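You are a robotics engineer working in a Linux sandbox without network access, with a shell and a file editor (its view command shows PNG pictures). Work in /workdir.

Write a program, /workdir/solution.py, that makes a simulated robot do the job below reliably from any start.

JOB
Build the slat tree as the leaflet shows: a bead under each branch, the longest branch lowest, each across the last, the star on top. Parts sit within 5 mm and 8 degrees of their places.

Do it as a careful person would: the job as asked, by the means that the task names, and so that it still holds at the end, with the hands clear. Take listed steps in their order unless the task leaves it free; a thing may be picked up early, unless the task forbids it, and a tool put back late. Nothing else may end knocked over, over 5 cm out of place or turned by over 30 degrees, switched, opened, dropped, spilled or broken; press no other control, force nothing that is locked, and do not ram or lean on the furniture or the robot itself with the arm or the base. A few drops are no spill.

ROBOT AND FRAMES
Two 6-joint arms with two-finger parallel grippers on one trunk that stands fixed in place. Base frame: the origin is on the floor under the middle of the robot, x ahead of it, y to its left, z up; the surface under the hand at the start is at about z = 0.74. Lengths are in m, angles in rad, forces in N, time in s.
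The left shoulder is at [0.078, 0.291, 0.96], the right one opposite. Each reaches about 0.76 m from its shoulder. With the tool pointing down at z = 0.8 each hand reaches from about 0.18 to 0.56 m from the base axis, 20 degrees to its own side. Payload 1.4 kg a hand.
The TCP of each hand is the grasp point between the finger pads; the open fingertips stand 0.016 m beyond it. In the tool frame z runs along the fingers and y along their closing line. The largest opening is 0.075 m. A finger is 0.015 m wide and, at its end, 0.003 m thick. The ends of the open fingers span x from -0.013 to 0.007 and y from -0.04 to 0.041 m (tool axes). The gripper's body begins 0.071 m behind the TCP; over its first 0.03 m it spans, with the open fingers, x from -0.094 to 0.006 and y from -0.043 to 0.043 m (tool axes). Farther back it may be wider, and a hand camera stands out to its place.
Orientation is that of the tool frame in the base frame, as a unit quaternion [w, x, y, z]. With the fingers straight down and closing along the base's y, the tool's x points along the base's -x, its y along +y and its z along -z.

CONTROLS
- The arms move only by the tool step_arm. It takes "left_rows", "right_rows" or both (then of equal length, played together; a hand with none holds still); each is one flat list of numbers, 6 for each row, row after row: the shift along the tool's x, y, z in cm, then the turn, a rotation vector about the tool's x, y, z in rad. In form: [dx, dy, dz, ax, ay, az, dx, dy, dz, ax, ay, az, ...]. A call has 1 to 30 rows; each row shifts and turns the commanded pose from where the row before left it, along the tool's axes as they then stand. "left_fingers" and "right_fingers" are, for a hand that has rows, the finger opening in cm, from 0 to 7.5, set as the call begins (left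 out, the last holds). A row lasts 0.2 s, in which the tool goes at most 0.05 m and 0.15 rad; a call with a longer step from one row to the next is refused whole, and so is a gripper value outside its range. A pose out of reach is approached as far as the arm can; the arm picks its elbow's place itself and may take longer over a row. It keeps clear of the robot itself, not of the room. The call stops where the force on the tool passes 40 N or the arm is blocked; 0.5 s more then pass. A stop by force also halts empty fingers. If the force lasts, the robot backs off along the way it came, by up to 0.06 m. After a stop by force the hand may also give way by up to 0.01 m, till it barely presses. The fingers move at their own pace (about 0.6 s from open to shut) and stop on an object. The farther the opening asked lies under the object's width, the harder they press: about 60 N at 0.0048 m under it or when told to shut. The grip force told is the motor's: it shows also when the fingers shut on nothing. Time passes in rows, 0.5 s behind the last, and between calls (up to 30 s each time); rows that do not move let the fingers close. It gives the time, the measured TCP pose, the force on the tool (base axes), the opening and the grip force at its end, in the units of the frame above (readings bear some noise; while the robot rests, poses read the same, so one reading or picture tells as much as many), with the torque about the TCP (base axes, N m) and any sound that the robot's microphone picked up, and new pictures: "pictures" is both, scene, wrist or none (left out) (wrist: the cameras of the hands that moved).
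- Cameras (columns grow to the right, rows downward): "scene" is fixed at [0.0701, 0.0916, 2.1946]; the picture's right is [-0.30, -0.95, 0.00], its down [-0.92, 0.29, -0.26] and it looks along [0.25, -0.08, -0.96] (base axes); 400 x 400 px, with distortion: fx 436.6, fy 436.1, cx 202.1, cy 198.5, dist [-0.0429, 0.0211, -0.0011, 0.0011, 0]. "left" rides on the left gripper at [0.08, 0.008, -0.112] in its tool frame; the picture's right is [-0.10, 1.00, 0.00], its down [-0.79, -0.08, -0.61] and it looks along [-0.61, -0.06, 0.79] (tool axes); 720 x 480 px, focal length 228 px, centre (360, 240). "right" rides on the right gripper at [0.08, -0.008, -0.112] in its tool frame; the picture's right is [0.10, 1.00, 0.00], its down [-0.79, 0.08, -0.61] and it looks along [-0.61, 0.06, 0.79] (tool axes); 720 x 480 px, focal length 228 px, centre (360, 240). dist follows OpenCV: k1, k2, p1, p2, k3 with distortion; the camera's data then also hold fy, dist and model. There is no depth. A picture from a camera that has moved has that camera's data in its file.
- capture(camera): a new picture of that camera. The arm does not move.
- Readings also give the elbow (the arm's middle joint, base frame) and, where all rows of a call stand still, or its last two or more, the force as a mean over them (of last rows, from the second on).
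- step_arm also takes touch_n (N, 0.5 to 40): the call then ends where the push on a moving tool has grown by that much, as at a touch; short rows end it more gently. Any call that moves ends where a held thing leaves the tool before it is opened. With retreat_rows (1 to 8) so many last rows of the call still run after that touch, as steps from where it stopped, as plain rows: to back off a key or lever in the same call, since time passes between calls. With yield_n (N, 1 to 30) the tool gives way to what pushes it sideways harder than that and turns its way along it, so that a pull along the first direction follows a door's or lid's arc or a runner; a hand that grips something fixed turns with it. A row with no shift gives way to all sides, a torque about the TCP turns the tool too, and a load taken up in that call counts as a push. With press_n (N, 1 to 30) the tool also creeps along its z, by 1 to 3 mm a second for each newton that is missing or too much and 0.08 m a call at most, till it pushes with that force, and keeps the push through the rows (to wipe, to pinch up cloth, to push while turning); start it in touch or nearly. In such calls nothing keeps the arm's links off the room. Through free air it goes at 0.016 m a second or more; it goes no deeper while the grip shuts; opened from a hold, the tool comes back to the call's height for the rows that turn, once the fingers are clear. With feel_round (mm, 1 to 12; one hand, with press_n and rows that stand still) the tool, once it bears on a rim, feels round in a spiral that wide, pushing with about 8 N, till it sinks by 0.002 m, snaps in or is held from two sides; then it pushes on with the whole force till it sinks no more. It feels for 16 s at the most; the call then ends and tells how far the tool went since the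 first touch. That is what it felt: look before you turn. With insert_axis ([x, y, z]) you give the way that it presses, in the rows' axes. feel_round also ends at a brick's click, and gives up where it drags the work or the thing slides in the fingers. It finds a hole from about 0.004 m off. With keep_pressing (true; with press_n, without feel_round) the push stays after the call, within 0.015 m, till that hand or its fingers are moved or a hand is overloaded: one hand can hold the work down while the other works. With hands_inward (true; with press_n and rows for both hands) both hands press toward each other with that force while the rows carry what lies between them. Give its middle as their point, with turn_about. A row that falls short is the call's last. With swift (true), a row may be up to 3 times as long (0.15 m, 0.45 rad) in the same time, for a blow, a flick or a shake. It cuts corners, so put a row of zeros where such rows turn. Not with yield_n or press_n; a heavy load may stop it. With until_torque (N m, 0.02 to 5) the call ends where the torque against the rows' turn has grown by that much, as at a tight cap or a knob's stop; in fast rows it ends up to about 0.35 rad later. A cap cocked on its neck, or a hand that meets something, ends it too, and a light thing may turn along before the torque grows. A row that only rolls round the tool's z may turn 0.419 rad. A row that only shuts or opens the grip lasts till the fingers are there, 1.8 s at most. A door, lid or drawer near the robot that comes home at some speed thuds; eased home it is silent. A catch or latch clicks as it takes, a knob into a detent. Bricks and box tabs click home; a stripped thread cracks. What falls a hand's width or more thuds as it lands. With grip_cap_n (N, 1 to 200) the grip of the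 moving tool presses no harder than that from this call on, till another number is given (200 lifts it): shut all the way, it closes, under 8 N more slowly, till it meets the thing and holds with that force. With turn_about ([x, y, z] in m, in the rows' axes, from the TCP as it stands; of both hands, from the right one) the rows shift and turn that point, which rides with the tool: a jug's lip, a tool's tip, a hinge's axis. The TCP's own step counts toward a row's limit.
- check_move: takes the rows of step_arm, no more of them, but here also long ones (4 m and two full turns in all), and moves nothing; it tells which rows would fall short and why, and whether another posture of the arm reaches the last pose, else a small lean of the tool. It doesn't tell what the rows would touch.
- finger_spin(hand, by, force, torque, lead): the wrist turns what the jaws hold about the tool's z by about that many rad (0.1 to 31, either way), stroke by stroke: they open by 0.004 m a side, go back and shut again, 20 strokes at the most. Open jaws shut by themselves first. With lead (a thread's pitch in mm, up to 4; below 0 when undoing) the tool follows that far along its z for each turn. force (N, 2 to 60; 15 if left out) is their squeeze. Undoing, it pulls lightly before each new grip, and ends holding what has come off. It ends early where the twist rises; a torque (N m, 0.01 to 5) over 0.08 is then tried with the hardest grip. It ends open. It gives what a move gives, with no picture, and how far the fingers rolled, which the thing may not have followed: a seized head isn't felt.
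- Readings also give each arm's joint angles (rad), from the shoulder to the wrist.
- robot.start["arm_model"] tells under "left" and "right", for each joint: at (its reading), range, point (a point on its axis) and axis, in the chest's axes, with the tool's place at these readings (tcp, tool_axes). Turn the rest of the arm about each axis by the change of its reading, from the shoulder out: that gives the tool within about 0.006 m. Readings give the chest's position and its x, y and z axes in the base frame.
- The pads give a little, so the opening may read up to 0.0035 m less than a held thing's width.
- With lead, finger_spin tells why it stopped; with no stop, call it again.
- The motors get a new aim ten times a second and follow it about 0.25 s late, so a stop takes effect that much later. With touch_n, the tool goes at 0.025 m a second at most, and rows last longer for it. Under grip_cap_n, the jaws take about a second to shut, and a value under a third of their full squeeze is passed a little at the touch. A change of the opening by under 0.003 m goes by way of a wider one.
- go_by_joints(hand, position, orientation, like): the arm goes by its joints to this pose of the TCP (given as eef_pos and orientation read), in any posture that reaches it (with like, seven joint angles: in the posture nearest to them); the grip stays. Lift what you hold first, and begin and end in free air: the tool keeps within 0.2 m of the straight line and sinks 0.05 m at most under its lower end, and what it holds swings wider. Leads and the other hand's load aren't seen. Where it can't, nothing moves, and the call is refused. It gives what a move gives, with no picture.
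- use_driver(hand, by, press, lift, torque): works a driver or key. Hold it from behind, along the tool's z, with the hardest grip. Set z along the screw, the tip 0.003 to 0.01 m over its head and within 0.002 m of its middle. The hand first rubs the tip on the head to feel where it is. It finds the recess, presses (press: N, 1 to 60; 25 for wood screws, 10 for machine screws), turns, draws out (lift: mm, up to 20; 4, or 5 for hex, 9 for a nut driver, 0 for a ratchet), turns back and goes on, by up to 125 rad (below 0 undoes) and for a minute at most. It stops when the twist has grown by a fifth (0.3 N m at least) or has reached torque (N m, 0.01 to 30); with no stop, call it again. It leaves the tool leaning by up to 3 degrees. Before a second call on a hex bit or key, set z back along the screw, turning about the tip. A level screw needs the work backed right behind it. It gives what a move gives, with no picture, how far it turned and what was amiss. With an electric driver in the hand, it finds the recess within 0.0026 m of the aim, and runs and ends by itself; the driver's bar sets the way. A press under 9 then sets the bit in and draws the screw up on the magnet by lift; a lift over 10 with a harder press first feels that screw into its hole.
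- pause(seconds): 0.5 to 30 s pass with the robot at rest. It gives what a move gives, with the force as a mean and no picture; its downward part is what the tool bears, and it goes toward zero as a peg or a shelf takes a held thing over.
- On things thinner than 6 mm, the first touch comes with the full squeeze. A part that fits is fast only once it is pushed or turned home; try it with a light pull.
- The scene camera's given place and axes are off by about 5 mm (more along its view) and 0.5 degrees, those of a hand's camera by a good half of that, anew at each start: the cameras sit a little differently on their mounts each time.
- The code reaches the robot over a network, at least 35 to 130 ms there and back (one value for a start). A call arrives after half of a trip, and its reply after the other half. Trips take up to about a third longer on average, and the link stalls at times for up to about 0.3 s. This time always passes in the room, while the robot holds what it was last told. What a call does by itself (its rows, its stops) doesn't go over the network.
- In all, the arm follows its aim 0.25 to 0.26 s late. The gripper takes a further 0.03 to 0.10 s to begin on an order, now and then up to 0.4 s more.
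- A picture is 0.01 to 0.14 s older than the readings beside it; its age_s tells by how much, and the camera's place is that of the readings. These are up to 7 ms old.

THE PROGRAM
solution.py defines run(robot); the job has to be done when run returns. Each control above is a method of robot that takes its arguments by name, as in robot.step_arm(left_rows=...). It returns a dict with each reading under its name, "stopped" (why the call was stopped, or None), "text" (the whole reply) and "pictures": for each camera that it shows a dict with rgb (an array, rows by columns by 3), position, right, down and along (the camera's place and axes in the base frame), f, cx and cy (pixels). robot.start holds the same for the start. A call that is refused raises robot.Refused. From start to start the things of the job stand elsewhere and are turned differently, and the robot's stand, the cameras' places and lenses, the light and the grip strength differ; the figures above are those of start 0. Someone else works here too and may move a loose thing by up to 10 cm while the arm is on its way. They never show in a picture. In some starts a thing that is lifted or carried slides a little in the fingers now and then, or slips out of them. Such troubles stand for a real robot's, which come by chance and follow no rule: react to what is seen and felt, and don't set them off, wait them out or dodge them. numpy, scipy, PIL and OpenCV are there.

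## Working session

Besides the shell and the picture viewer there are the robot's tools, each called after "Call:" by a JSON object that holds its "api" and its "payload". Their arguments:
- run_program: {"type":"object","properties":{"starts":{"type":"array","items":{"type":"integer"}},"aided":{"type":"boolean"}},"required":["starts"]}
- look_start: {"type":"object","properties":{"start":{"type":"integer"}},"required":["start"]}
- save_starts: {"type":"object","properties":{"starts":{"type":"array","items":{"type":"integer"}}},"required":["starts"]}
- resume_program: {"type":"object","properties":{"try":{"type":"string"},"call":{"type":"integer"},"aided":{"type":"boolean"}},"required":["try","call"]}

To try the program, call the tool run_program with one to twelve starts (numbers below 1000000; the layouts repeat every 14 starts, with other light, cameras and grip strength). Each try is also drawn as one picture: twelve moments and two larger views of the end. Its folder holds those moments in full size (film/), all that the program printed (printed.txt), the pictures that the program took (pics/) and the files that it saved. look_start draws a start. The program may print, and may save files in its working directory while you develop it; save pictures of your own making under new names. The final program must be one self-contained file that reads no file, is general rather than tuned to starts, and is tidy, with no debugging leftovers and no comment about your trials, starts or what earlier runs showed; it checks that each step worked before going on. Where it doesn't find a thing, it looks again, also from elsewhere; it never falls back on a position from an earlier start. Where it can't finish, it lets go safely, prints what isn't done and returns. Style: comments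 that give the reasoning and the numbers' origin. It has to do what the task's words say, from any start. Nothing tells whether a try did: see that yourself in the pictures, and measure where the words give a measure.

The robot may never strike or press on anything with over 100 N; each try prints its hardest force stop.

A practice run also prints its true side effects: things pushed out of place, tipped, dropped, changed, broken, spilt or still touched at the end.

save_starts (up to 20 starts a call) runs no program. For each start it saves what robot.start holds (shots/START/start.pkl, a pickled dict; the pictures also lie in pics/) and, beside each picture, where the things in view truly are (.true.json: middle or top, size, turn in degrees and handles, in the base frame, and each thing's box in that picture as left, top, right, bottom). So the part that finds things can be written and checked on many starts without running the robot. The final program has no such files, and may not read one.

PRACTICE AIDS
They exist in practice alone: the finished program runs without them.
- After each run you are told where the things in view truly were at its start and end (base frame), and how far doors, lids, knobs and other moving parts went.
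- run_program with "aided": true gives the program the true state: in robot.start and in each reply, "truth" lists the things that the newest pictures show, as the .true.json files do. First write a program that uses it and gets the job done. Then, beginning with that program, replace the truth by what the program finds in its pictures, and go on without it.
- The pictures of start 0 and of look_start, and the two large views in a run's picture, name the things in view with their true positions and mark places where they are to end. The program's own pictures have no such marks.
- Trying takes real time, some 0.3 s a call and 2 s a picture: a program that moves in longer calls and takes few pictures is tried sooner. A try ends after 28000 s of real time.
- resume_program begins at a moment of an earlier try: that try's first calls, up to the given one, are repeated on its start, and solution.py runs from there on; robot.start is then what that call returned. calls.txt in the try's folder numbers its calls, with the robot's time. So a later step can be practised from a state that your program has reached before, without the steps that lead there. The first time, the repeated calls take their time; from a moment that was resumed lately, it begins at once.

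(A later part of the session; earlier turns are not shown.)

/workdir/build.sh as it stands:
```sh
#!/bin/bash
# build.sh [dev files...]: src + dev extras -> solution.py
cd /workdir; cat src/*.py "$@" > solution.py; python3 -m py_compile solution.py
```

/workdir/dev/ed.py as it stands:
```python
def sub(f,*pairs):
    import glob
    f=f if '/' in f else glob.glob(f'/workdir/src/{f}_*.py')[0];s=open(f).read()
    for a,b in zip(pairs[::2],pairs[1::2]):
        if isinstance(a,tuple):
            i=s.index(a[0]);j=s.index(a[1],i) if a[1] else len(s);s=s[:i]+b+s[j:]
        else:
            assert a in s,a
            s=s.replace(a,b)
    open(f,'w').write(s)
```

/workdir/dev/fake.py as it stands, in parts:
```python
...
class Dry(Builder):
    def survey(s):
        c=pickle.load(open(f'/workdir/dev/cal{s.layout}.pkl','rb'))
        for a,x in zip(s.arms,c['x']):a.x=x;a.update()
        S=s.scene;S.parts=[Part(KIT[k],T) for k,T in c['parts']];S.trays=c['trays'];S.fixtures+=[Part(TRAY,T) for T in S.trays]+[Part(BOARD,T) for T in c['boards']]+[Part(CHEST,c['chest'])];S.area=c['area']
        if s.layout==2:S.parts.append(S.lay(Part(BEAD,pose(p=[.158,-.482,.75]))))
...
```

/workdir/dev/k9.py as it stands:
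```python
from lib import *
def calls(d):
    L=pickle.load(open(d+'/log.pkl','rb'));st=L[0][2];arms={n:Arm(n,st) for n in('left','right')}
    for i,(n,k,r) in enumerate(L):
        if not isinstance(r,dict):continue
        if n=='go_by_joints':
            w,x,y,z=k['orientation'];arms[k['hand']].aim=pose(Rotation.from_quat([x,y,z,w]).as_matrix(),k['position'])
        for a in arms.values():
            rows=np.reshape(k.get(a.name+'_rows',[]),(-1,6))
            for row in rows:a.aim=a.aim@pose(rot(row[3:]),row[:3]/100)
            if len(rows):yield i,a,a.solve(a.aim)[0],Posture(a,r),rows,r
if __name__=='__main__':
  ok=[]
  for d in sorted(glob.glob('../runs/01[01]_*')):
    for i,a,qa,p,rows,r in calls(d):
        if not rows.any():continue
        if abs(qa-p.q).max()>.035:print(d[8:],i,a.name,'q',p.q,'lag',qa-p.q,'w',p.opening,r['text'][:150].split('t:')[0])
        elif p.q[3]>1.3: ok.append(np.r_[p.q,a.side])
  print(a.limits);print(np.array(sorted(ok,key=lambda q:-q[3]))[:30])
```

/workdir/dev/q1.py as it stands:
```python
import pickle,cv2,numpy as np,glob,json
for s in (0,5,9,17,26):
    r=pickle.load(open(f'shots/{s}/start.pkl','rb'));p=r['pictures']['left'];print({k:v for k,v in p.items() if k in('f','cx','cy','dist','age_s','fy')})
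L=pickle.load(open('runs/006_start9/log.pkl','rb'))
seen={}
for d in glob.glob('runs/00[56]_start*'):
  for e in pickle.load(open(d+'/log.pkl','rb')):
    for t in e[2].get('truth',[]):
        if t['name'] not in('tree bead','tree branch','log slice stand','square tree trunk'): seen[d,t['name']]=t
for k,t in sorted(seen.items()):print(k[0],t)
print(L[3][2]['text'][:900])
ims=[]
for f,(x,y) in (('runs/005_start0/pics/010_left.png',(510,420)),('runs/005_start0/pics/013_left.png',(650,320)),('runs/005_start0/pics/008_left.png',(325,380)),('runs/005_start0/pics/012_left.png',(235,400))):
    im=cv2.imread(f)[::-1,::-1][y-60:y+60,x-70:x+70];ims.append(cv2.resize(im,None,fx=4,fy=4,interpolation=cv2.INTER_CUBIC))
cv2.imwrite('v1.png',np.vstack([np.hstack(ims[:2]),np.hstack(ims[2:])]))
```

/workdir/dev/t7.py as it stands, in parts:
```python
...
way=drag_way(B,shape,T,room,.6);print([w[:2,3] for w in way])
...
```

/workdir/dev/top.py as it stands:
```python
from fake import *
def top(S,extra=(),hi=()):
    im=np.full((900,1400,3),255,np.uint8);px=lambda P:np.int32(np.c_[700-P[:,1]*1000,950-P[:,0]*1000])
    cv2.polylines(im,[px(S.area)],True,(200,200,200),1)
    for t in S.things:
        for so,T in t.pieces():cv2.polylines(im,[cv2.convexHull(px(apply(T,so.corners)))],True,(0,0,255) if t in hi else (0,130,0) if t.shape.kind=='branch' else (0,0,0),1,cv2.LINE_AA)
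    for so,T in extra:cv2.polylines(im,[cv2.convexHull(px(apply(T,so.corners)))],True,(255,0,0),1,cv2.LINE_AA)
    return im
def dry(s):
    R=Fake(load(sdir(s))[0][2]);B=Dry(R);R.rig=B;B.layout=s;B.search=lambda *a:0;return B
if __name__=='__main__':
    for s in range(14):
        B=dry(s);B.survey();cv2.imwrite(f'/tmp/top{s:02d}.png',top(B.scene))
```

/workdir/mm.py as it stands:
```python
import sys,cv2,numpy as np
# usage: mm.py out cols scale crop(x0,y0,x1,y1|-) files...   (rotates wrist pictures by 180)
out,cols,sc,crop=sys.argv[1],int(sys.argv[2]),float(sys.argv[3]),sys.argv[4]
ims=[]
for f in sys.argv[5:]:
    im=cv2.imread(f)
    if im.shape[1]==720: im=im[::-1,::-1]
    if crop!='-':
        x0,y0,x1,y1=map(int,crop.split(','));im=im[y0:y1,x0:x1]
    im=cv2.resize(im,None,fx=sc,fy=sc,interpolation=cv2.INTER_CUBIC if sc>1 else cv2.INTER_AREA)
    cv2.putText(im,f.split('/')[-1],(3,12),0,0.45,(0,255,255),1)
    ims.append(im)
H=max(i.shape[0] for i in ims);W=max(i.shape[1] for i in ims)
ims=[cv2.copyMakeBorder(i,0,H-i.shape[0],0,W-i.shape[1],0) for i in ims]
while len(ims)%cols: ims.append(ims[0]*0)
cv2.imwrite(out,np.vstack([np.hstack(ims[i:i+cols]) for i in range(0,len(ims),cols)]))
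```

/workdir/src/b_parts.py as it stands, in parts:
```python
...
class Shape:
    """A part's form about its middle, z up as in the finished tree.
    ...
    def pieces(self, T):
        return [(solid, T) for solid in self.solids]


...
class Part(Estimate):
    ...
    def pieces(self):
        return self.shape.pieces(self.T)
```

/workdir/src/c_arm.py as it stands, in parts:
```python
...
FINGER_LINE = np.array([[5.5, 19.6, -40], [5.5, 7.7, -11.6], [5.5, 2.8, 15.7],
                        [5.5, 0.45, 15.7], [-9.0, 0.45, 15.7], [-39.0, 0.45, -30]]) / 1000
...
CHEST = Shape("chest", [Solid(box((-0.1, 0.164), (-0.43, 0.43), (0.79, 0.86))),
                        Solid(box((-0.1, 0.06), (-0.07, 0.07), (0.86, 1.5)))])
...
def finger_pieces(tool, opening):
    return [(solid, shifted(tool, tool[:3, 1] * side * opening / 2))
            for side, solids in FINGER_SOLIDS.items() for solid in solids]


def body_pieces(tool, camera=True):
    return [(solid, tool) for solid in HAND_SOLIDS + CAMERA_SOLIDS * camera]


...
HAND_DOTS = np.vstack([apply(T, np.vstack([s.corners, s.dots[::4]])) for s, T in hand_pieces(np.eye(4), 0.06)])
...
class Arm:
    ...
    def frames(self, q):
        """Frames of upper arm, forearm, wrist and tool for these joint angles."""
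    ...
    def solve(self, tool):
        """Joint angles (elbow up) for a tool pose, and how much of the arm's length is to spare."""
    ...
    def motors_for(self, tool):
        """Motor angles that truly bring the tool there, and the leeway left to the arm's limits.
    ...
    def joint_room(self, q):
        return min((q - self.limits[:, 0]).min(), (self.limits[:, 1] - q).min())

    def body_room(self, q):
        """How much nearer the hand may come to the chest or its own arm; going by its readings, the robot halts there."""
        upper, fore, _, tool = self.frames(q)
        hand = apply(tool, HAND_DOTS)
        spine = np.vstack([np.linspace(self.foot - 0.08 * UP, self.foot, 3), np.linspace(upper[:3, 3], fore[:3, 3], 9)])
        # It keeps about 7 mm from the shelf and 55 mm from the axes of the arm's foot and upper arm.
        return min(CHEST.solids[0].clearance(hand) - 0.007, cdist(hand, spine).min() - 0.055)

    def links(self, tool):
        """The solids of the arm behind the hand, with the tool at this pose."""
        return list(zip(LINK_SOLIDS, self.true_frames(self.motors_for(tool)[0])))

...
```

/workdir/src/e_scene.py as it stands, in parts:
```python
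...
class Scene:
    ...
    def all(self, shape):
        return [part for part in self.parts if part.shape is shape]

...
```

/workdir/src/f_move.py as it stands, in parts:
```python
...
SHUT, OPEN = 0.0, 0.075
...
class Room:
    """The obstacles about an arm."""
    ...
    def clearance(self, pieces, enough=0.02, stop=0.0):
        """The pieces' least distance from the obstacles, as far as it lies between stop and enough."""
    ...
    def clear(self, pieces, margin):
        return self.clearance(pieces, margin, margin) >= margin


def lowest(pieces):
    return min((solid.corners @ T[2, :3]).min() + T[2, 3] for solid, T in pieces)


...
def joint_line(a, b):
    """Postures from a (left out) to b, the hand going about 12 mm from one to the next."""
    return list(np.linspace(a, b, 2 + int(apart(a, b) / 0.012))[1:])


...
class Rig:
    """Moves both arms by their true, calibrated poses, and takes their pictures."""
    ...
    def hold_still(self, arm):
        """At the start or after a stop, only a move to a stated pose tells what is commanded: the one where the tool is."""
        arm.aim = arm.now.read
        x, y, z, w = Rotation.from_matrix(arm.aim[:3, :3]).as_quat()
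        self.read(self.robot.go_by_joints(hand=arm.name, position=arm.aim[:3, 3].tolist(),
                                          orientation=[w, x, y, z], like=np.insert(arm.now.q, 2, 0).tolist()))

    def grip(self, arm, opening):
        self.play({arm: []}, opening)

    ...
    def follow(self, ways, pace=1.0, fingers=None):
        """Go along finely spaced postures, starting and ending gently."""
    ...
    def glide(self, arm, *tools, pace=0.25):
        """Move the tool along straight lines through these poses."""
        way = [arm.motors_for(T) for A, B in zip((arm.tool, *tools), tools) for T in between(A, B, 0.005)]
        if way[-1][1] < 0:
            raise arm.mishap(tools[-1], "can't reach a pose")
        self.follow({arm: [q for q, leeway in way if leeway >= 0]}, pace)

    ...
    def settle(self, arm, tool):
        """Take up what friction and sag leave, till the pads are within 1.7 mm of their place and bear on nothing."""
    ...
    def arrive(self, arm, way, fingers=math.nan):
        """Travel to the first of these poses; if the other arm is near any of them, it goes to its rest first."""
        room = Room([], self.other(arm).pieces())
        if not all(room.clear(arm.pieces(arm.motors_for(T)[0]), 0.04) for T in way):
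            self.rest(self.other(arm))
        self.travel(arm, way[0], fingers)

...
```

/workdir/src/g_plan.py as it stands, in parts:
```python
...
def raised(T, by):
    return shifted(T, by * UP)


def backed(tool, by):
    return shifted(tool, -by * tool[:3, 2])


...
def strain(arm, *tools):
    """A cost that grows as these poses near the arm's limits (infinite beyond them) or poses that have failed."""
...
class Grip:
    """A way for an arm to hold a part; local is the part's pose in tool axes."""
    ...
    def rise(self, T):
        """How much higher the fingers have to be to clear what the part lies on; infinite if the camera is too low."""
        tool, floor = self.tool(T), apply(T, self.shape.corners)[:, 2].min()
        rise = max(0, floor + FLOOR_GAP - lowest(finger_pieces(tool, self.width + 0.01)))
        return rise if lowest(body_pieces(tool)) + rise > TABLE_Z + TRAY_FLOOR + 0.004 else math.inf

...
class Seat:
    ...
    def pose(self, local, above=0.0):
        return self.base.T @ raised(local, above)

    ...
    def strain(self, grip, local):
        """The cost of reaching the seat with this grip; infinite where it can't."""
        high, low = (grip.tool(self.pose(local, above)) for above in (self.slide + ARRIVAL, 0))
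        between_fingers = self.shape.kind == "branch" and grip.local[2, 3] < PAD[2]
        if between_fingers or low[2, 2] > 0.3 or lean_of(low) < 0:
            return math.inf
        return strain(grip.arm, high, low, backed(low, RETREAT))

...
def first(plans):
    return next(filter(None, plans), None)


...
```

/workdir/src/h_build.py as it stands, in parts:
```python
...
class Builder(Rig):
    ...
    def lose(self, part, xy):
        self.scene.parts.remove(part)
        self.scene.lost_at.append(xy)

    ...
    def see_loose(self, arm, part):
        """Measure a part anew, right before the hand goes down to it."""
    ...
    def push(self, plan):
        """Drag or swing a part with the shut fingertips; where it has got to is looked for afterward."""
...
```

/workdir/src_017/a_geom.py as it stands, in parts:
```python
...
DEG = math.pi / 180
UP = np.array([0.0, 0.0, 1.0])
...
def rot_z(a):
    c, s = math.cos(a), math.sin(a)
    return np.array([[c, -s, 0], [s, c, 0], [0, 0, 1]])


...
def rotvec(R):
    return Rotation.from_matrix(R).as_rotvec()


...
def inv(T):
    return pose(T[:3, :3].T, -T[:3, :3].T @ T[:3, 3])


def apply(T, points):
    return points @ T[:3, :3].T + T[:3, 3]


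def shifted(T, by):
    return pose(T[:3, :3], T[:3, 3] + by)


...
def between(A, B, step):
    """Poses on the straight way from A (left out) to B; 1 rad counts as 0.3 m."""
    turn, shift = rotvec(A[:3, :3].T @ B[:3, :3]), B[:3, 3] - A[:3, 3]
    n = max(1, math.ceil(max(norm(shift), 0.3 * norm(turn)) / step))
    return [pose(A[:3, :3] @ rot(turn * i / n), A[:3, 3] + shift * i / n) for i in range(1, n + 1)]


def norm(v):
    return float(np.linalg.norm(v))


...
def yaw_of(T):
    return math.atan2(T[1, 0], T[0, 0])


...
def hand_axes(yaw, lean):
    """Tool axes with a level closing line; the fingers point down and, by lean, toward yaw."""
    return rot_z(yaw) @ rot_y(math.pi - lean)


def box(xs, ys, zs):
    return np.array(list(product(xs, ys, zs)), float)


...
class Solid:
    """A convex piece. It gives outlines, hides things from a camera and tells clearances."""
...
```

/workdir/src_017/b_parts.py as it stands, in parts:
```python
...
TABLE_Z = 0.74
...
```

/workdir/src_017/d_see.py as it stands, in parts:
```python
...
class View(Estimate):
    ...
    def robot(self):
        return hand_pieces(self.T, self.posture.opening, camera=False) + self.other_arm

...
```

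Call:
{"api": "look_start", "payload": {"start": 16}}

```text
t: 0.0
left_eef_pos: [0.3103, 0.1228, 0.9989]
left_orientation: [0.002, 0.005, 1.0, -0.006]
left_contact_force: [-0.3, 1.1, 0.8]
left_moment: [0.02, -0.06, 0.01]
left_gripper_width: 0.075
left_grip_force: 0.1
left_joint angles: [0.538, 0.272, 0.0, 1.44, 1.421, 1.562, 0.529]
left_elbow: [0.1378, 0.2551, 1.2143]
right_eef_pos: [0.31, -0.1247, 1.0092]
right_orientation: [0.002, -0.006, 1.0, 0.004]
right_contact_force: [-0.4, -0.3, 0.8]
right_moment: [0.0, 0.02, 0.02]
right_gripper_width: 0.0749
right_grip_force: 0.1
right_joint angles: [0.536, 0.272, 0.0, 1.398, 1.464, 1.566, 0.525]
right_elbow: [0.1375, -0.2523, 1.2124]
chest position: [-0.0001, -0.0001, 0.9601]
chest axes: [[1.0, 0.0, 0.0], [0.0, 1.0, 0.0], [0.0, 0.0, 1.0]]
pictures: runs/018_start16/pics/000_scene.png, runs/018_start16/pics/000_right.png, runs/018_start16/pics/000_left.png
```

```bash
cd /workdir; ls runs/00[56]_start2/pics | head -40 | tr '\n' ' '; d=$(ls -d runs/00[56]_start2); L=($(ls $d/pics/*left.png)); python3 mm.py /tmp/m.png 2 1 - runs/018_start16/pics/000_scene.png ${L[0]} ${L[3]} ${L[10]} ${L[11]} ${L[5]}
```

```text
000_left.json 000_left.png 000_right.json 000_right.png 000_scene.json 000_scene.png 001_left.json 001_left.png 001_right.json 001_right.png 002_left.json 002_left.png 002_right.json 002_right.png 004_left.json 004_left.png 004_right.json 004_right.png 005_left.json 005_left.png 005_right.json 005_right.png 007_left.json 007_left.png 007_right.json 007_right.png 008_left.json 008_left.png 008_right.json 008_right.png 010_left.json 010_left.png 010_right.json 010_right.png 012_left.json 012_left.png 012_right.json 012_right.png 013_left.json 013_left.png 
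```

View /tmp/m.png

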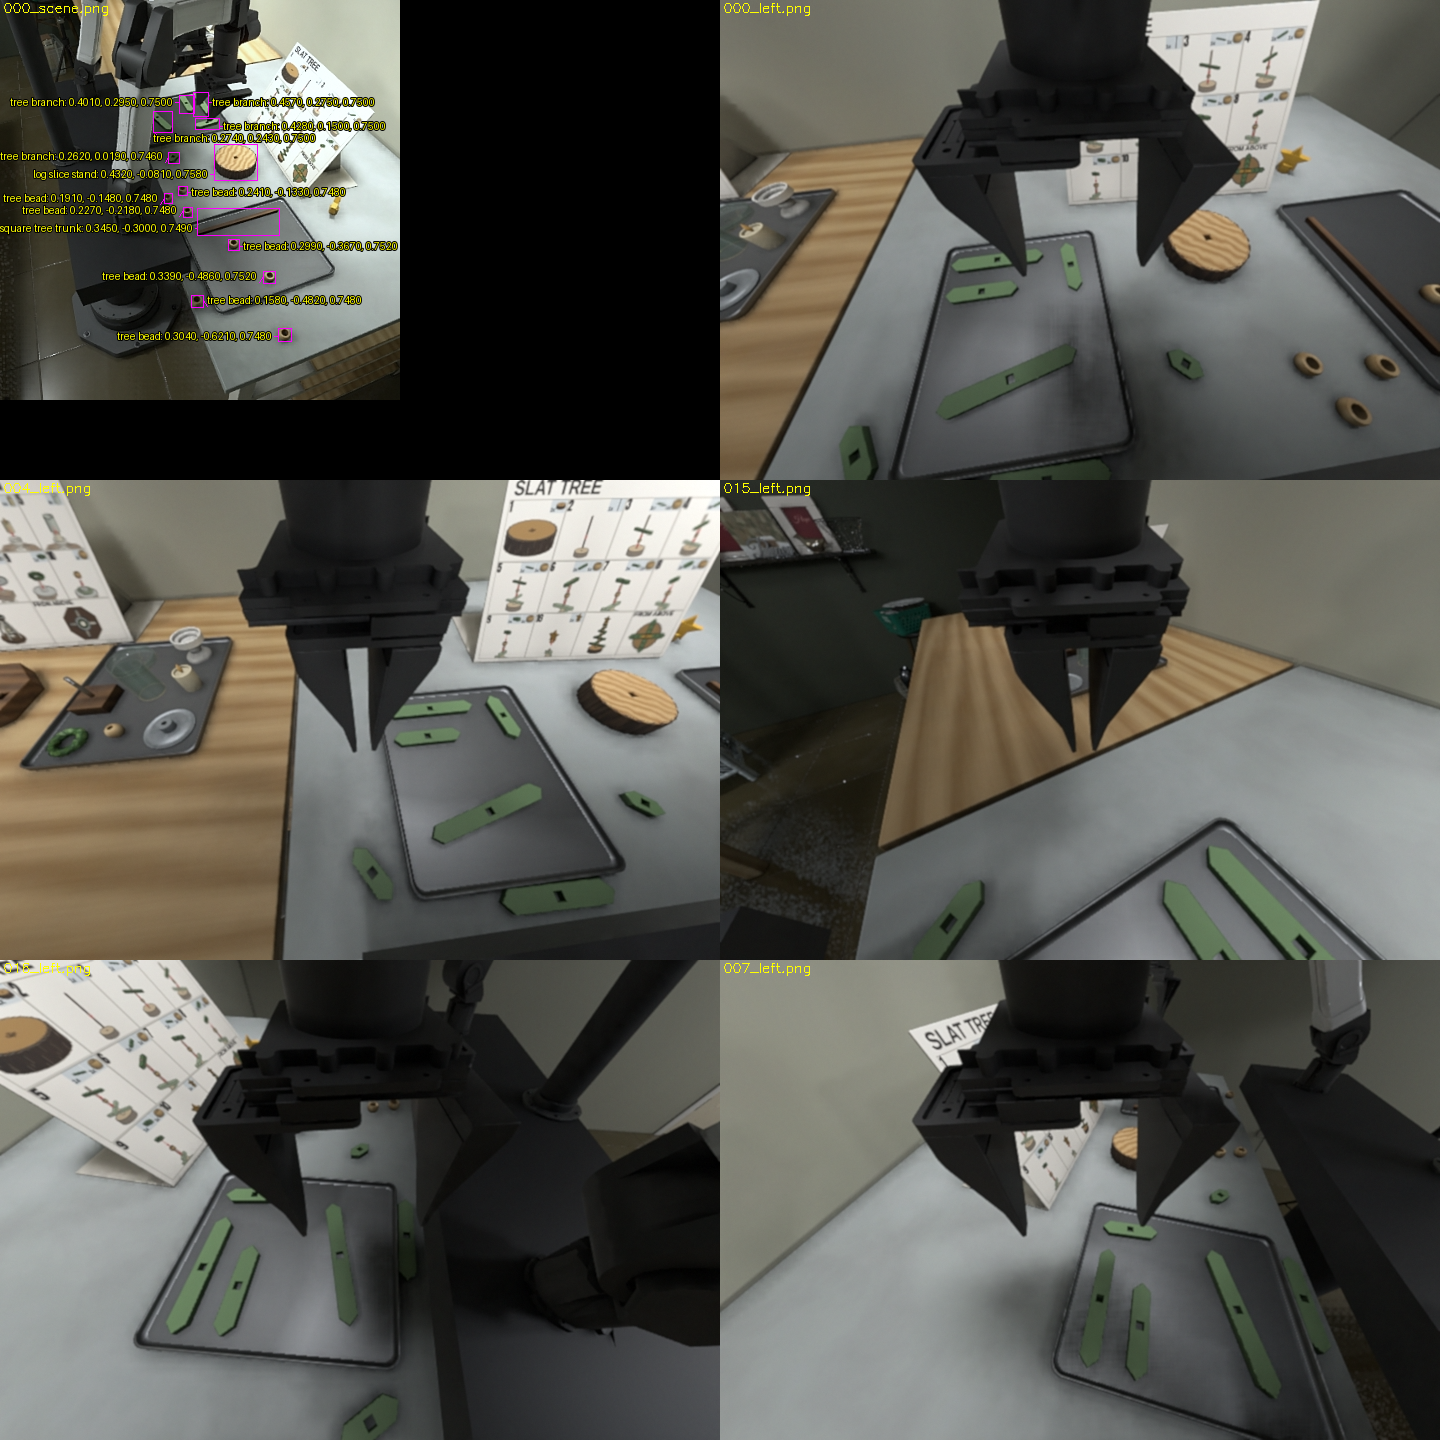

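```bash
cd /workdir/dev; cat > t8.py <<'E'
from top import *
B=dry(2);B.survey();S=B.scene
p=[p for p in S.parts if p.shape.length==.136][0]
S.parts=[q for q in S.parts if q.shape.length<.137]
shape,T,room=p.shape,p.T,B.room(p)
point = T[:3, 3] + shape.height / 2 * UP
for a in B.arms:print(a.limits.T,a.shift)
out=[]
for yaw, lean, roll in product(np.arange(0, 360, 15) * DEG, np.arange(25, 61, 7) * DEG, np.arange(0, 360, 20) * DEG):
        R = hand_axes(yaw, lean) @ rot_z(roll)
        corner, *sides = FINGER_LINE[[3, 1, 4] if R[2, 0] < 0 else [4, 3, 5]] * [1, 0, 1] @ R.T
        slope = min((side - corner)[2] / norm(side - corner) for side in sides)
        if slope>.2:
            tool = pose(R, point - corner -  (0.007 * slope + 0.0025) * UP)
            for a in B.arms:
                q,l=a.motors_for(tool);out.append((l,a.name,round(yaw/DEG),round(lean/DEG),round(roll/DEG),round(slope,2),q,round(a.joint_room(q),3),round(a.body_room(q),4),round(room.clearance(body_pieces(tool)),4),round(room.clearance(finger_pieces(tool,0)),4)))
for n in('left','right'):
  for o in sorted([o for o in out if o[1]==n],key=lambda o:-o[0])[:12]:print(*o)
E
python3 t8.py
```

```text
[[-2.583 -1.536  0.035 -1.536  0.035 -2.059]
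 [ 3.019  2.059  3.054  1.536  3.107  2.059]] [ 0.011 -0.003 -0.002]
[[-2.583 -1.536  0.035 -1.536  0.035 -2.059]
 [ 3.019  2.059  3.054  1.536  3.107  2.059]] [ 0.013 -0.005 -0.002]
0.09016225624143899 left 210 46 200 0.21 [0.114 0.793 2.244 0.768 1.091 0.14 ] 0.768 0.009 0.02 -0.0022
0.05983075983167003 left 180 39 180 0.3 [0.367 0.751 2.18  0.828 1.302 0.301] 0.708 0.006 0.02 -0.0023
0.05693949518919112 left 195 46 200 0.21 [0.253 0.834 2.141 0.87  1.168 0.037] 0.665 0.0057 0.02 -0.0022
0.054707644502154436 left 210 39 200 0.33 [0.15  0.674 2.342 0.659 1.13  0.22 ] 0.713 0.0055 0.02 -0.0017
0.050464010294851765 left 150 46 160 0.21 [0.585 0.899 1.984 1.03  1.483 0.397] 0.506 0.005 0.005 -0.0026
0.04832299419785142 left 225 46 220 0.28 [ 0.02   0.731  2.355  0.645  0.99  -0.056] 0.699 0.0048 0.0131 -0.001
0.0457557966023387 left 165 46 160 0.21 [0.448 0.883 2.027 0.996 1.395 0.486] 0.54 0.0046 0.02 -0.0022
0.04567344301946031 left 195 39 200 0.33 [0.28  0.716 2.245 0.757 1.2   0.101] 0.779 0.0046 0.02 -0.0016
0.045250737899699196 left 180 32 180 0.42 [0.39  0.633 2.288 0.713 1.327 0.346] 0.766 0.0045 0.02 -0.0014
0.038003355029874515 left 225 39 220 0.39 [0.068 0.612 2.445 0.541 1.041 0.046] 0.61 0.0038 0.017 -0.0005
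0.021962943155110277 left 195 39 180 0.3 [0.236 0.716 2.262 0.752 1.227 0.412] 0.784 0.0022 0.02 -0.0018
0.02136041844383519 left 135 46 140 0.28 [0.685 0.884 1.989 1.038 1.599 0.632] 0.498 0.0021 0.0022 -0.0024
0.022846810168001337 right 150 46 160 0.21 [1.073 1.271 0.981 0.813 0.784 1.242] 0.723 0.0023 0.005 -0.0026
-0.001457046675898771 right 60 46 220 0.28 [ 1.519  0.85   2.062 -0.511  1.891 -2.091] -0.031 -0.0418 -0.035 -0.0175
-0.005130916581615602 right 345 32 20 0.5 [1.459 1.181 0.879 1.176 2.106 2.095] -0.035 -0.042 -0.035 -0.0182
-0.00694104085357799 right 135 39 140 0.39 [1.11  1.058 1.346 0.428 0.947 1.269] 0.791 -0.0007 0.0094 -0.0019
-0.010458247896776096 right 0 39 220 0.39 [ 1.611  1.4    0.647  1.126  2.234 -0.822] 0.41 -0.0418 -0.035 -0.0176
-0.010822627770002563 right 0 25 40 0.32 [1.417 0.983 1.259 0.832 1.985 2.1  ] -0.041 -0.0411 -0.0345 -0.0167
-0.011553748475852327 right 150 46 140 0.28 [1.081 1.315 0.87  0.871 0.784 0.904] 0.665 -0.0012 0.0166 -0.0022
-0.013946811919553987 right 150 39 160 0.33 [1.1   1.226 0.998 0.822 0.907 1.273] 0.714 -0.0014 0.0102 -0.0023
-0.01515388574216871 right 165 32 20 0.5 [ 1.236  1.501  0.24   1.453  0.998 -1.309] 0.083 -0.0294 -0.0051 -0.0036
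-0.022870222072471344 right 165 25 160 0.4 [1.142 1.555 0.24  1.431 1.126 1.037] 0.105 -0.0016 0.02 0.0002
-0.02387446928769733 right 150 25 60 0.21 [ 1.225  1.504  0.24   1.32   1.126 -0.327] 0.205 -0.0242 -0.0031 0.0034
-0.02428595639721303 right 135 46 140 0.28 [1.082 1.078 1.392 0.321 0.828 1.276] 0.784 -0.0024 0.0022 -0.0024
```

```bash
cd /workdir/dev; python3 - <<'E'
from ed import sub
sub('b','''        return [(solid, T) for solid in self.solids]

''','''        return [(solid, T) for solid in self.solids]

    @cached_property
    def core(self):
        """The shape less 3 mm all round: free even where the part is measured to lie against something."""
        return Shape(self.kind, [Solid(self.corners * (1 - 0.003 / abs(self.corners).max(0)))])

''')
sub('g',('def tips(','def drag_way'),'''def perch(tool):
    """Where the fingertips wait before and after a push."""
    return backed(raised(tool, 0.01), 0.015)


def tips(arms, shape, T, point, sink):
    """Poses, as grips, that set a corner of the shut fingertips at a point, or into a hole there; the best first."""
    found = []
    for yaw, lean, roll in product(np.arange(0, 360, 15) * DEG, np.arange(25, 61, 7) * DEG, np.arange(0, 360, 20) * DEG):
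        R = hand_axes(yaw, lean) @ rot_z(roll)
        corner, *sides = FINGER_LINE[[3, 1, 4] if R[2, 0] < 0 else [4, 3, 5]] * [1, 0, 1] @ R.T
        slope = min((side - corner)[2] / norm(side - corner) for side in sides)
        if slope > 0.33:
            tool = pose(R, point - corner - sink * 0.007 * slope * UP)  # in a hole it sinks by about 7 mm times this sine
            found += [Grip(arm, shape, inv(tool) @ T, 0, strain(arm, tool, perch(tool)) - 3 * slope) for arm in arms]
    return sorted((tip for tip in found if tip.cost < math.inf), key=lambda tip: tip.cost)


def tip_passes(tip, T, goal, room):
    """Whether the shut hand can come down at T, go straight to the goal and rise."""
    start, end = tip.tool(T), tip.tool(goal)
    return all(strain(tip.arm, tool) < math.inf and lowest(body_pieces(tool)) > TABLE_Z + 0.014
               and room.clear(finger_pieces(tool, SHUT), 0.001)
               and room.clear(body_pieces(tool) + tip.arm.links(tool), 0.006)
               for tool in [start, end, perch(start), perch(end)] + between(start, end, 0.01))


''','gap = np.clip(room.clearance(shape.pieces(T)) - 0.002, 0, 0.005)\n','gap = drag_gap(shape, T, room)\n',
'room.clear(shape.pieces(way[-1]), gap)','room.clear(shape.core.pieces(way[-1]), gap)',
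'def drag_way','''def drag_gap(shape, T, room):
    """The distance that a pushed part's core keeps from other things: 8 mm, or less if it starts near them."""
    return np.clip(room.clearance(shape.core.pieces(T)) - 0.002, 0, 0.008)


def drag_way''',
'gap = min((room.clearance(shape.pieces(P), 0.005) for P in way[1:]), default=0) - 0.002','gap = min((drag_gap(shape, P, room) for P in way), default=0)',
'room.clear(shape.pieces(P), gap)','room.clear(shape.core.pieces(P), gap)',
'gap, itself = np.clip(room.clearance(shape.pieces(T)) - 0.002, 0, 0.005), Room([part])','gap, itself = drag_gap(shape, T, room), Room([part])',
'room.clear(shape.pieces(S @ T), gap)','room.clear(shape.core.pieces(S @ T), gap)')
E
python3 t7.py | head -8
```

```text
clear -0.0012928659299355494
0
0 []
[]
None
-0.2 True 0.02 0 0
-0.18 True 0.0121 0 0
-0.16 True 0.0012 0 0
```

```bash
cd /workdir/dev; sed -i 's/(0.007 \* slope + 0.0025)/(0.007 * slope)/; s/out.append((l,/out.append((l,round(a.motors_for(perch(tool))[1],3),two(a,q),/; s/^out=\[\]/def two(s,q):\n    upper, fore, _, tool = s.frames(q);hand = apply(tool, HAND_DOTS)\n    return round(CHEST.solids[0].clearance(hand) - 0.007,4)\nout=[]/' t8.py; python3 t8.py | head -16; cat k10.py k11.py | head -60
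```

```text
[[-2.583 -1.536  0.035 -1.536  0.035 -2.059]
 [ 3.019  2.059  3.054  1.536  3.107  2.059]] [ 0.011 -0.003 -0.002]
[[-2.583 -1.536  0.035 -1.536  0.035 -2.059]
 [ 3.019  2.059  3.054  1.536  3.107  2.059]] [ 0.013 -0.005 -0.002]
from k9 import *
np.set_printoptions(formatter={'float':lambda x:'%5.1f'%x})
for d in sorted(glob.glob('../runs/011_*')):
    rec={'left':[],'right':[]};last={}
    for i,a,qa,p,rows,r in calls(d):
        if rows.any() and a in last and abs(qa-p.q).max()<.05:rec[a.name].append((p.q,qa-p.q,p.q-last[a],a.gravity(p.q)))
        last[a]=p.q
    for n,R in rec.items():
        if len(R)<30:continue
        q,lag,dq,tq=map(np.array,zip(*R));co=[];sd=[]
        for j in range(6):
            A=np.c_[np.tanh(dq[:,j]/.003),np.ones(len(q)),q[:,j]-q[:,j].mean()];c=np.linalg.lstsq(A,lag[:,j],rcond=None)[0];co.append(c*1e3);sd.append((lag[:,j]-A@c).std()*1e3)
        co=np.array(co);print(d[-7:],n[0],len(R),'fr',co[:,0],'bias',co[:,1],'slope',co[:,2],'sd',np.array(sd))
from k9 import *
np.set_printoptions(formatter={'float':lambda x:'%5.1f'%x})
R=[]
for d in ['../runs/011_start21','../runs/011_start24','../runs/011_start19']:
    last={};pend={}
    for i,a,qa,p,rows,r in calls(d):
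        if rows.any():pend[a]=pend.get(a,0)+np.linalg.norm(rows[:,:3],axis=1).sum();zmove=1;continue
        if a in last and 0<pend.get(a,0)<2.2 and p.opening<.03 and p.read[2,3]>.99:R.append((qa-last[a][0],p.q-last[a][1],qa-p.q,last[a][0]-last[a][1]))
        last[a]=qa,p.q;pend[a]=0
da,dq,lag,lag0=(np.array(x)*1e3 for x in zip(*R));print(len(R))
for j in range(6):
    u=da[:,j]+lag0[:,j];o=np.argsort(u);print(j,'aim-q0 -> dq(sd):',' '.join('%.0f>%.1f(%.1f)'%(u[k].mean(),dq[k,j].mean(),(dq[k,j]-u[k]*(abs(dq[k,j]).mean()>3)).std()) for k in np.array_split(o,11)))
```

```bash
cd /workdir/dev; sed -i 's/if o\[1\]==n/if o[3]==n/' t8.py; python3 t8.py | head -16; grep -l check_move *.py; ls -la m?.py m?.pkl p?.py q1.py; cat m5.py m6.py | head -70
```

```text
[[-2.583 -1.536  0.035 -1.536  0.035 -2.059]
 [ 3.019  2.059  3.054  1.536  3.107  2.059]] [ 0.011 -0.003 -0.002]
[[-2.583 -1.536  0.035 -1.536  0.035 -2.059]
 [ 3.019  2.059  3.054  1.536  3.107  2.059]] [ 0.013 -0.005 -0.002]
0.06620436110132638 0.038 0.0066 left 210 46 200 0.21 [0.114 0.783 2.246 0.775 1.091 0.14 ] 0.761 0.0066 0.02 -0.0
0.05992627155058223 0.03 0.006 left 225 46 220 0.28 [ 0.02   0.721  2.357  0.653  0.99  -0.056] 0.698 0.006 0.0153 -0.0009
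0.05246694890707843 0.033 0.0052 left 180 39 180 0.3 [0.367 0.741 2.181 0.836 1.302 0.3  ] 0.7 0.0052 0.02 0.0001
0.04612978145218972 -0.004 0.0046 left 165 46 160 0.21 [0.448 0.874 2.029 1.003 1.395 0.486] 0.533 0.0046 0.02 -0.0012
0.04207971989518506 0.01 0.0042 left 150 46 160 0.21 [0.585 0.89  1.986 1.037 1.483 0.397] 0.499 0.0042 0.0053 -0.0009
0.03992017709871349 -0.02 0.004 left 195 39 200 0.33 [0.28  0.706 2.246 0.765 1.2   0.101] 0.771 0.004 0.02 -0.0002
0.03376770166658694 0.006 0.0034 left 225 39 220 0.39 [0.068 0.6   2.446 0.551 1.041 0.046] 0.609 0.0034 0.0174 0.0002
0.03192282424816734 0.006 0.0032 left 195 46 200 0.21 [0.253 0.824 2.143 0.878 1.168 0.037] 0.658 0.0032 0.02 -0.0012
0.031037598253473915 0.018 0.0031 left 210 39 200 0.33 [0.15  0.664 2.343 0.668 1.13  0.22 ] 0.712 0.0031 0.02 0.0
0.024173297223925368 0.009 0.0024 left 180 32 180 0.42 [0.39  0.623 2.289 0.722 1.327 0.346] 0.765 0.0024 0.02 0.0009
0.022402273157051185 -0.018 0.0022 left 195 39 180 0.3 [0.236 0.706 2.263 0.761 1.227 0.412] 0.775 0.0022 0.02 0.0002
0.021756515204372003 -0.036 0.0022 left 135 46 140 0.28 [0.685 0.875 1.99  1.044 1.599 0.632] 0.492 0.0022 0.0034 -0.0009
c3.py
-rw-r--r-- 1 agent agent 197025484 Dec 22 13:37 m1.pkl
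-rw-r--r-- 1 agent agent      2781 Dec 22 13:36 m1.py
-rw-r--r-- 1 agent agent       968 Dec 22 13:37 m2.py
-rw-r--r-- 1 agent agent 197085878 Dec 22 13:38 m3.pkl
-rw-r--r-- 1 agent agent      1705 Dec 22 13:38 m3.py
-rw-r--r-- 1 agent agent      2103 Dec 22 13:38 m4.py
-rw-r--r-- 1 agent agent      2271 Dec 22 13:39 m5.py
-rw-r--r-- 1 agent agent      2369 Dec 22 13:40 m6.py
-rw-r--r-- 1 agent agent      1960 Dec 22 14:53 p1.py
-rw-r--r-- 1 agent agent       770 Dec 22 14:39 p2.py
-rw-r--r-- 1 agent agent       894 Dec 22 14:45 p3.py
-rw-r--r-- 1 agent agent      1639 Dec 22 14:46 p4.py
-rw-r--r-- 1 agent agent      1196 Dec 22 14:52 p5.py
-rw-r--r-- 1 agent agent      1008 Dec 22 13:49 q1.py
from vis0 import *
np.set_printoptions(precision=2,suppress=True,linewidth=220)
D=pickle.load(open('m3.pkl','rb'))
def grav(q,h):
    T,P,A=fk(q,h,True)
    ms=[(1,1.2,(P[1]+P[2])/2),(2,1.0,(P[2]+P[3])/2),(3,.45,(P[3]+P[4])/2),(4,.4,apply(T,np.array([-.044,0,-.15]))),(5,.6,apply(T,np.array([-.044,0,-.09])))]
    return np.array([sum(m*np.cross(c-P[j],[0,0,-9.8])@A[j] for k,m,c in ms if k>=j) for j in range(6)])
sc=dict(off=[.04]*6,cam=[.005]*3+[.003]*3,sh=[.03]*3,g=[.003]*6,bl=[.003]*6,fr=[.3]*6,gs=[.003]*6,gain=[.01]*6,frac=[1.],scl=[.01]*3,br=[.02]*3)
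for st,(objs,VV) in D.items():
  for h in('left','right'):
    V=[v for v in VV if v['h']==h and v['cmd'] is not None and v['mad']<.4 and len(v['E'])>5]
    for v in V:
        v['g']=grav(v['q'],h);v['e']=aik(v['cmd'],h)[0]-v['q'];v['S']=np.linalg.cholesky(v['H']).T;v['fk']=fk(v['q'],h);v['M']=inv(v['fk'])@v['read']
    print(st,h,len(V),end=' ')
    for use in([],['g'],['g','gs'],['g','gs','gain'],['g','gs','frac'],['g','gs','scl'],['g','gs','fr'],['g','bl'],['g','gs','bl']):
        use=['off','cam','sh','br']+use;s=np.concatenate([sc[k] for k in use])
        def un(x):
            p={k:np.zeros(len(sc[k])) for k in sc};i=0
            for k in use:p[k]=(x*s)[i:i+len(sc[k])];i+=len(sc[k])
            return p
        def res(x):
            p=un(x);o=[]
            for v in V:
                T=fk(v['q']*(1+p['gain'])+p['off']+p['g']*v['g']+p['bl']*np.tanh(v['e']/.003)+p['fr']*v['e']+p['gs']*np.tanh(v['g']/.1),h)
                T[:3,3]+=p['frac']*(v['fk'][:3,3]-T[:3,3]);T[:3,3]+=p['scl']*(T[:3,3]-[.4,0,.9]);T=pose(np.eye(3),[.06,.3*(1 if h=='left' else -1),.92])@pose(rot(p['br']),p['sh'])@pose(np.eye(3),[-.06,-.3*(1 if h=='left' else -1),-.92])@T@v['M']@delta(p['cam'])
                d=inv(v['T'])@T;o.append(v['S']@np.r_[cv2.Rodrigues(d[:3,:3])[0][:,0],d[:3,3]])
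            return np.r_[np.concatenate(o),x*.15]
        r=least_squares(res,np.zeros(len(s)),max_nfev=6)
        print('+'.join(use[4:]),'%.2f'%np.sqrt((r.fun[:6*len(V)]**2).sum()/len(V)),end=' | ')
    p=un(r.x);print('\n   off',np.degrees(p['off']),'cam',np.degrees(p['cam'][:3]),p['cam'][3:]*1e3,'sh',p['sh']*1e3,'br',np.degrees(p['br']),'\n   g',np.degrees(p['g']),'bl',np.degrees(p['bl']),'gs',np.degrees(p['gs']))
from vis0 import *
np.set_printoptions(precision=2,suppress=True,linewidth=220)
D=pickle.load(open('m3.pkl','rb'))
def grav(q,h):
    T,P,A=fk(q,h,True)
    ms=[(1,1.2,(P[1]+P[2])/2),(2,1.0,(P[2]+P[3])/2),(3,.45,(P[3]+P[4])/2),(4,.4,apply(T,np.array([-.044,0,-.15]))),(5,.6,apply(T,np.array([-.044,0,-.09])))]
    return np.array([sum(m*np.cross(c-P[j],[0,0,-9.8])@A[j] for k,m,c in ms if k>=j) for j in range(6)])
sc=dict(off=[.04]*6,cam=[.005]*3+[.003]*3,sh=[.03]*3,g=[.003]*6,bl=[.003]*6,fr=[.3]*6,gs=[.003]*6,gain=[.01]*6,frac=[1.],scl=[.01]*3,sin=[.003]*12,ax=[.003]*4,br=[.02]*3)
for st,(objs,VV) in D.items():
  for h in('left','right'):
    V=[v for v in VV if v['h']==h and v['cmd'] is not None and v['mad']<.4 and len(v['E'])>5]
    for v in V:
        v['g']=grav(v['q'],h);v['e']=aik(v['cmd'],h)[0]-v['q'];v['S']=np.linalg.cholesky(v['H']).T;v['fk']=fk(v['q'],h);v['M']=inv(v['fk'])@v['read']
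    print(st,h,len(V),end=' ')
    for use in(['g','gs','fr','sin'],['g','gs','fr','ax'],['g','gs','fr','bl'],['g','gs','fr']):
        use=['off','cam','sh','br']+use;s=np.concatenate([sc[k] for k in use])
        def un(x):
            p={k:np.zeros(len(sc[k])) for k in sc};i=0
            for k in use:p[k]=(x*s)[i:i+len(sc[k])];i+=len(sc[k])
            return p
        def res(x):
            p=un(x);o=[]
            for v in V:
                T=fk(v['q']*(1+p['gain'])+p['off']+p['sin'][:6]*np.sin(2*v['q'])+p['sin'][6:]*np.cos(2*v['q'])+p['g']*v['g']+p['bl']*np.tanh(v['e']/.003)+p['fr']*v['e']+p['gs']*np.tanh(v['g']/.1),h)
                T[:3,3]+=p['frac']*(v['fk'][:3,3]-T[:3,3]);T[:3,3]+=p['scl']*(T[:3,3]-[.4,0,.9]);T=pose(np.eye(3),[.06,.3*(1 if h=='left' else -1),.92])@pose(rot(p['br']+fk(v['q'],h,True)[2][1]*(p['ax'][0]*3+p['ax'][1]*v['g'][1])),p['sh'])@pose(np.eye(3),[-.06,-.3*(1 if h=='left' else -1),-.92])@T@v['M']@delta(p['cam'])
                d=inv(v['T'])@T;o.append(v['S']@np.r_[cv2.Rodrigues(d[:3,:3])[0][:,0],d[:3,3]])
            return np.r_[np.concatenate(o),x*.15]
        r=least_squares(res,np.zeros(len(s)),max_nfev=6)
        print('+'.join(use[4:]),'%.2f'%np.sqrt((r.fun[:6*len(V)]**2).sum()/len(V)),end=' | ')
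    p=un(r.x);print('\n   off',np.degrees(p['off']),'cam',np.degrees(p['cam'][:3]),p['cam'][3:]*1e3,'sh',p['sh']*1e3,'br',np.degrees(p['br']),'\n   g',np.degrees(p['g']),'fr',p['fr'],'gs',np.degrees(p['gs']))
```

```bash
cd /workdir/dev; rm -f m1.pkl m3.pkl; cat c3.py; cat > t9.py <<'E'
from top import *
B=dry(2);B.survey();S=B.scene;a=B.arms[0]
point=np.array([.176,.2,.752])
for lean in (25,32,39,46):
    R = hand_axes(math.pi, lean*DEG) @ rot_z(math.pi)
    corner, *sides = FINGER_LINE[[3, 1, 4] if R[2, 0] < 0 else [4, 3, 5]] * [1, 0, 1] @ R.T
    tool=pose(R,point-corner-.003*UP);q,l=a.motors_for(tool);rd=a.frames(q)[-1]
    H=apply(rd,HAND_DOTS);c=CHEST.solids[0];d=(H@c.normals.T+c.offsets).max(1);k=d.argmin()
    print(lean,(tool-rd)[:3,3],rotvec(tool[:3,:3]@rd[:3,:3].T)/DEG,d[k],HAND_DOTS[k],H[k],[(side - corner)[2] / norm(side - corner) for side in sides])
E
python3 t9.py
```

```text
def run(robot):
    import pickle
    rig=Rig(robot);rnd=np.random.default_rng(1);out=[];room=Room([Part(CHEST,np.eye(4))])
    for a in rig.arms:rig.hold_still(a)
    rig.follow({a:joint_line(a.now.q,a.solve(pose(hand_axes(0, 15 * DEG), [0.35, 0.52 * a.side, 0.98]))[0]) for a in rig.arms})
    arm=rig.arms[1]
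    while len(out)<700:
        p=rnd.uniform([.13,-.55,.75],[.32,.3,.95]);T=pose(hand_axes(rnd.uniform(-3.14,3.14),rnd.uniform(-.5,1.1)),p);q,sp=arm.solve(T)
        if sp<.02 or (q<arm.limits[:,0]+.05).any() or (q>arm.limits[:,1]-.05).any():continue
        c=room.clearance(list(zip(LINK_SOLIDS,arm.frames(q)[:3]))[1:]+hand_pieces(T,.075),.05,-1)
        if c<-.005 or (c>.045 and arm.elbow_room(q)>.04):continue
        rows=[];A=arm.aim
        for B in (shifted(T,[.08,0,.03]),T):
            s=inv(A)@B;A=B;rows+=np.r_[100*s[:3,3],rotvec(s[:3,:3])].tolist()
        out.append((q,T,c,robot.check_move(right_rows=rows)['text']))
    pickle.dump(out,open('chk.pkl','wb'))
25 [0.005 0.005 0.002] [ 2.488  0.811 -1.501] 0.007847020082240891 [ 0.005 -0.037 -0.017] [0.172 0.159 0.784] [np.float64(0.4226182617406994), np.float64(0.5257225420450522)]
32 [0.006 0.005 0.003] [ 2.274  0.869 -1.686] 0.009947615478038685 [ 0.005  0.037 -0.017] [0.174 0.233 0.78 ] [np.float64(0.5299192642332049), np.float64(0.41813498497145246)]
39 [0.006 0.004 0.003] [ 2.048  0.919 -1.854] 0.012709064185633223 [ 0.005 -0.03  -0.012] [0.177 0.166 0.777] [np.float64(0.6293203910498374), np.float64(0.3043139983549821)]
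46 [0.007 0.004 0.004] [ 1.812  0.963 -2.   ] 0.015646401544076677 [ 0.005 -0.03  -0.012] [0.18  0.167 0.776] [np.float64(0.7193398003386511), np.float64(0.18595639094418964)]
```

```bash
cd /workdir; cat > dev/c4.py <<'E'

def LOG(*a):pass
def run(robot):
    rig=Rig(robot)
    for a in rig.arms:rig.hold_still(a)
    rig.follow({a:joint_line(a.now.q,a.solve(pose(hand_axes(0, -15 * DEG), [0.3, 0.25 * a.side, 0.85]))[0]) for a in rig.arms})
    arm=rig.arms[0];rig.grip(arm,0)
    for lean,h in product((25,32,39),(0,.008)):
        R = hand_axes(math.pi, lean*DEG) @ rot_z(math.pi);corner=FINGER_LINE[4]*[1,0,1]@R.T;o=[]
        for x in np.arange(.155,.181,.004):
            T=pose(R,np.array([x,.2,.747+h])-corner);rows=[];A=arm.aim
            for B in (shifted(T,[.05,0,.0]),T):
                s=inv(A)@B;A=B;rows+=np.r_[100*s[:3,3],rotvec(s[:3,:3])].tolist()
            t=robot.check_move(left_rows=rows)['text'];o.append(f"{x:.3f}:{arm.body_room(arm.solve(T)[0])*1e3:.0f}{'X' if 'short' in t and 'row' in t and len(t)>90 else 'ok'}")
            if lean==32 and h==0 and (x<.156 or x>.178):print(t[:300])
        print(lean,h,*o)
E
./build.sh dev/c4.py
```

```text
(no output)
```

Call:
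{"api": "run_program", "payload": {"starts": [16], "aided": true}}

```text
start 16: the program ran to its end; ended at 7 s after 46 calls; force stops 0; side effects: none; picture: runs/019_start16/film.png
truly, at the start (base frame, m): log slice stand middle [0.432, -0.081, 0.758], turned -90.0 degrees; square tree trunk middle [0.345, -0.3, 0.749], turned -90.0 degrees; tree bead middle [0.241, -0.133, 0.748], turned -87.0 degrees; tree branch middle [0.274, 0.243, 0.75], turned 105.0 degrees; tree bead middle [0.339, -0.486, 0.752], turned 179.0 degrees; tree branch middle [0.457, 0.275, 0.75], turned -90.0 degrees; tree bead middle [0.191, -0.148, 0.748], turned 115.0 degrees; tree branch middle [0.176, 0.201, 0.746], turned -91.0 degrees; tree bead middle [0.304, -0.621, 0.748], turned 56.0 degrees; tree branch middle [0.401, 0.295, 0.75], turned -90.0 degrees; tree bead middle [0.158, -0.482, 0.748], turned 158.0 degrees; tree branch middle [0.428, 0.15, 0.75], turned 5.0 degrees; tree bead middle [0.227, -0.218, 0.748], turned 61.0 degrees; tree branch middle [0.223, 0.414, 0.746], turned -145.0 degrees; tree bead middle [0.299, -0.367, 0.752], turned -1.0 degrees; tree branch middle [0.262, 0.019, 0.746], turned -134.0 degrees
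truly, at the end (base frame, m): log slice stand middle [0.432, -0.081, 0.758], turned -90.0 degrees; square tree trunk middle [0.345, -0.3, 0.749], turned -90.0 degrees; tree bead middle [0.241, -0.133, 0.748], turned -87.0 degrees; tree branch middle [0.274, 0.243, 0.75], turned 105.0 degrees; tree bead middle [0.339, -0.486, 0.752], turned 179.0 degrees; tree branch middle [0.457, 0.275, 0.75], turned -90.0 degrees; tree bead middle [0.191, -0.148, 0.748], turned 115.0 degrees; tree branch middle [0.176, 0.201, 0.746], turned -91.0 degrees; tree bead middle [0.304, -0.621, 0.748], turned 56.0 degrees; tree branch middle [0.401, 0.295, 0.75], turned -90.0 degrees; tree bead middle [0.158, -0.482, 0.748], turned 158.0 degrees; tree branch middle [0.428, 0.15, 0.75], turned 5.0 degrees; tree bead middle [0.227, -0.218, 0.748], turned 61.0 degrees; tree branch middle [0.223, 0.414, 0.746], turned -145.0 degrees; tree bead middle [0.299, -0.367, 0.752], turned -1.0 degrees; tree branch middle [0.262, 0.019, 0.746], turned -134.0 degrees
25 0 0.155:-10X 0.159:-6ok 0.163:-4ok 0.167:-2ok 0.171:1ok 0.175:4ok 0.179:7ok
25 0.008 0.155:-12X 0.159:-10X 0.163:-7ok 0.167:-4ok 0.171:-1ok 0.175:3ok 0.179:5ok
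every row is in reach
every row is in reach
32 0 0.155:-5ok 0.159:-3ok 0.163:-1ok 0.167:1ok 0.171:5ok 0.175:6ok 0.179:10ok
32 0.008 0.155:-9X 0.159:-7ok 0.163:-3ok 0.167:-2ok 0.171:2ok 0.175:5ok 0.179:5ok
39 0 0.155:-2ok 0.159:-1ok 0.163:2ok 0.167:5ok 0.171:6ok 0.175:10ok 0.179:13ok
39 0.008 0.155:-6ok 0.159:-3ok 0.163:-2ok 0.167:2ok 0.171:5ok 0.175:5ok 0.179:8ok
```

```bash
cd /workdir/dev; python3 - <<'E'
from ed import sub
sub('c','[Solid(box((-0.1, 0.164), (-0.43, 0.43), (0.79, 0.86))),','[Solid(box((-0.1, 0.164), (-0.43, 0.43), (0.794, 0.86)), box((-0.1, 0.16), (-0.43, 0.43), [0.79])),')
sub('g','room.clear(finger_pieces(tool, SHUT), 0.001)','room.clear(finger_pieces(tool, SHUT), 0.0005)')
sub('h',('        self.arrive(arm, [raised(tip.tool','    def watch'),'''        self.arrive(arm, [perch(tip.tool(part.T)), tip.tool(part.T), tip.tool(goal)], SHUT)
        self.see_loose(arm, part)
        hover, tool = (raised(tip.tool(part.T), by) for by in (0.0075, -0.0025))  # 2.5 mm too low, it presses with some 4 N
        self.lose(part, goal[:2, 3])
        try:
            self.glide(arm, hover)
            self.settle(arm, hover)
            self.glide(arm, tool, pace=0.1)
            LOG('tip down', (arm.tool - tool)[:3, 3] * 1e3, arm.now.force)
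            self.glide(arm, shifted(tool, way), pace=0.12)
            LOG('pulled', (arm.tool - shifted(tool, way))[:3, 3] * 1e3, arm.now.force, 'goal', goal[:3, 3] * 1e3, yaw_of(goal) / DEG)
        finally:
            self.glide(arm, raised(arm.tool, 0.008), perch(arm.tool))

''')
sub('g','* ahead - 0.002 * UP, False)','* ahead, False)')
E
python3 t7.py | head -5;  python3 fake.py 2 5
```

```text
clear -0.0012928659299355494
2
1 [('left', np.float64(1.02))]
[]
None
2: put bead; push 136 mm branch; Trying again: no hand gets at the 136 mm branch
MISHAP no hand gets at the 136 mm branch; Trying again: no 136 mm branch is to be seen
MISHAP no 136 mm branch is to be seen; Trying again: no 136 mm branch is to be seen
MISHAP no 136 mm branch is to be seen; TREE 7 calls 157 rows 1208 27s
5: put trunk; put bead; push 158 mm branch; push 114 mm branch; TREE 17 calls 383 rows 2643 31s
```

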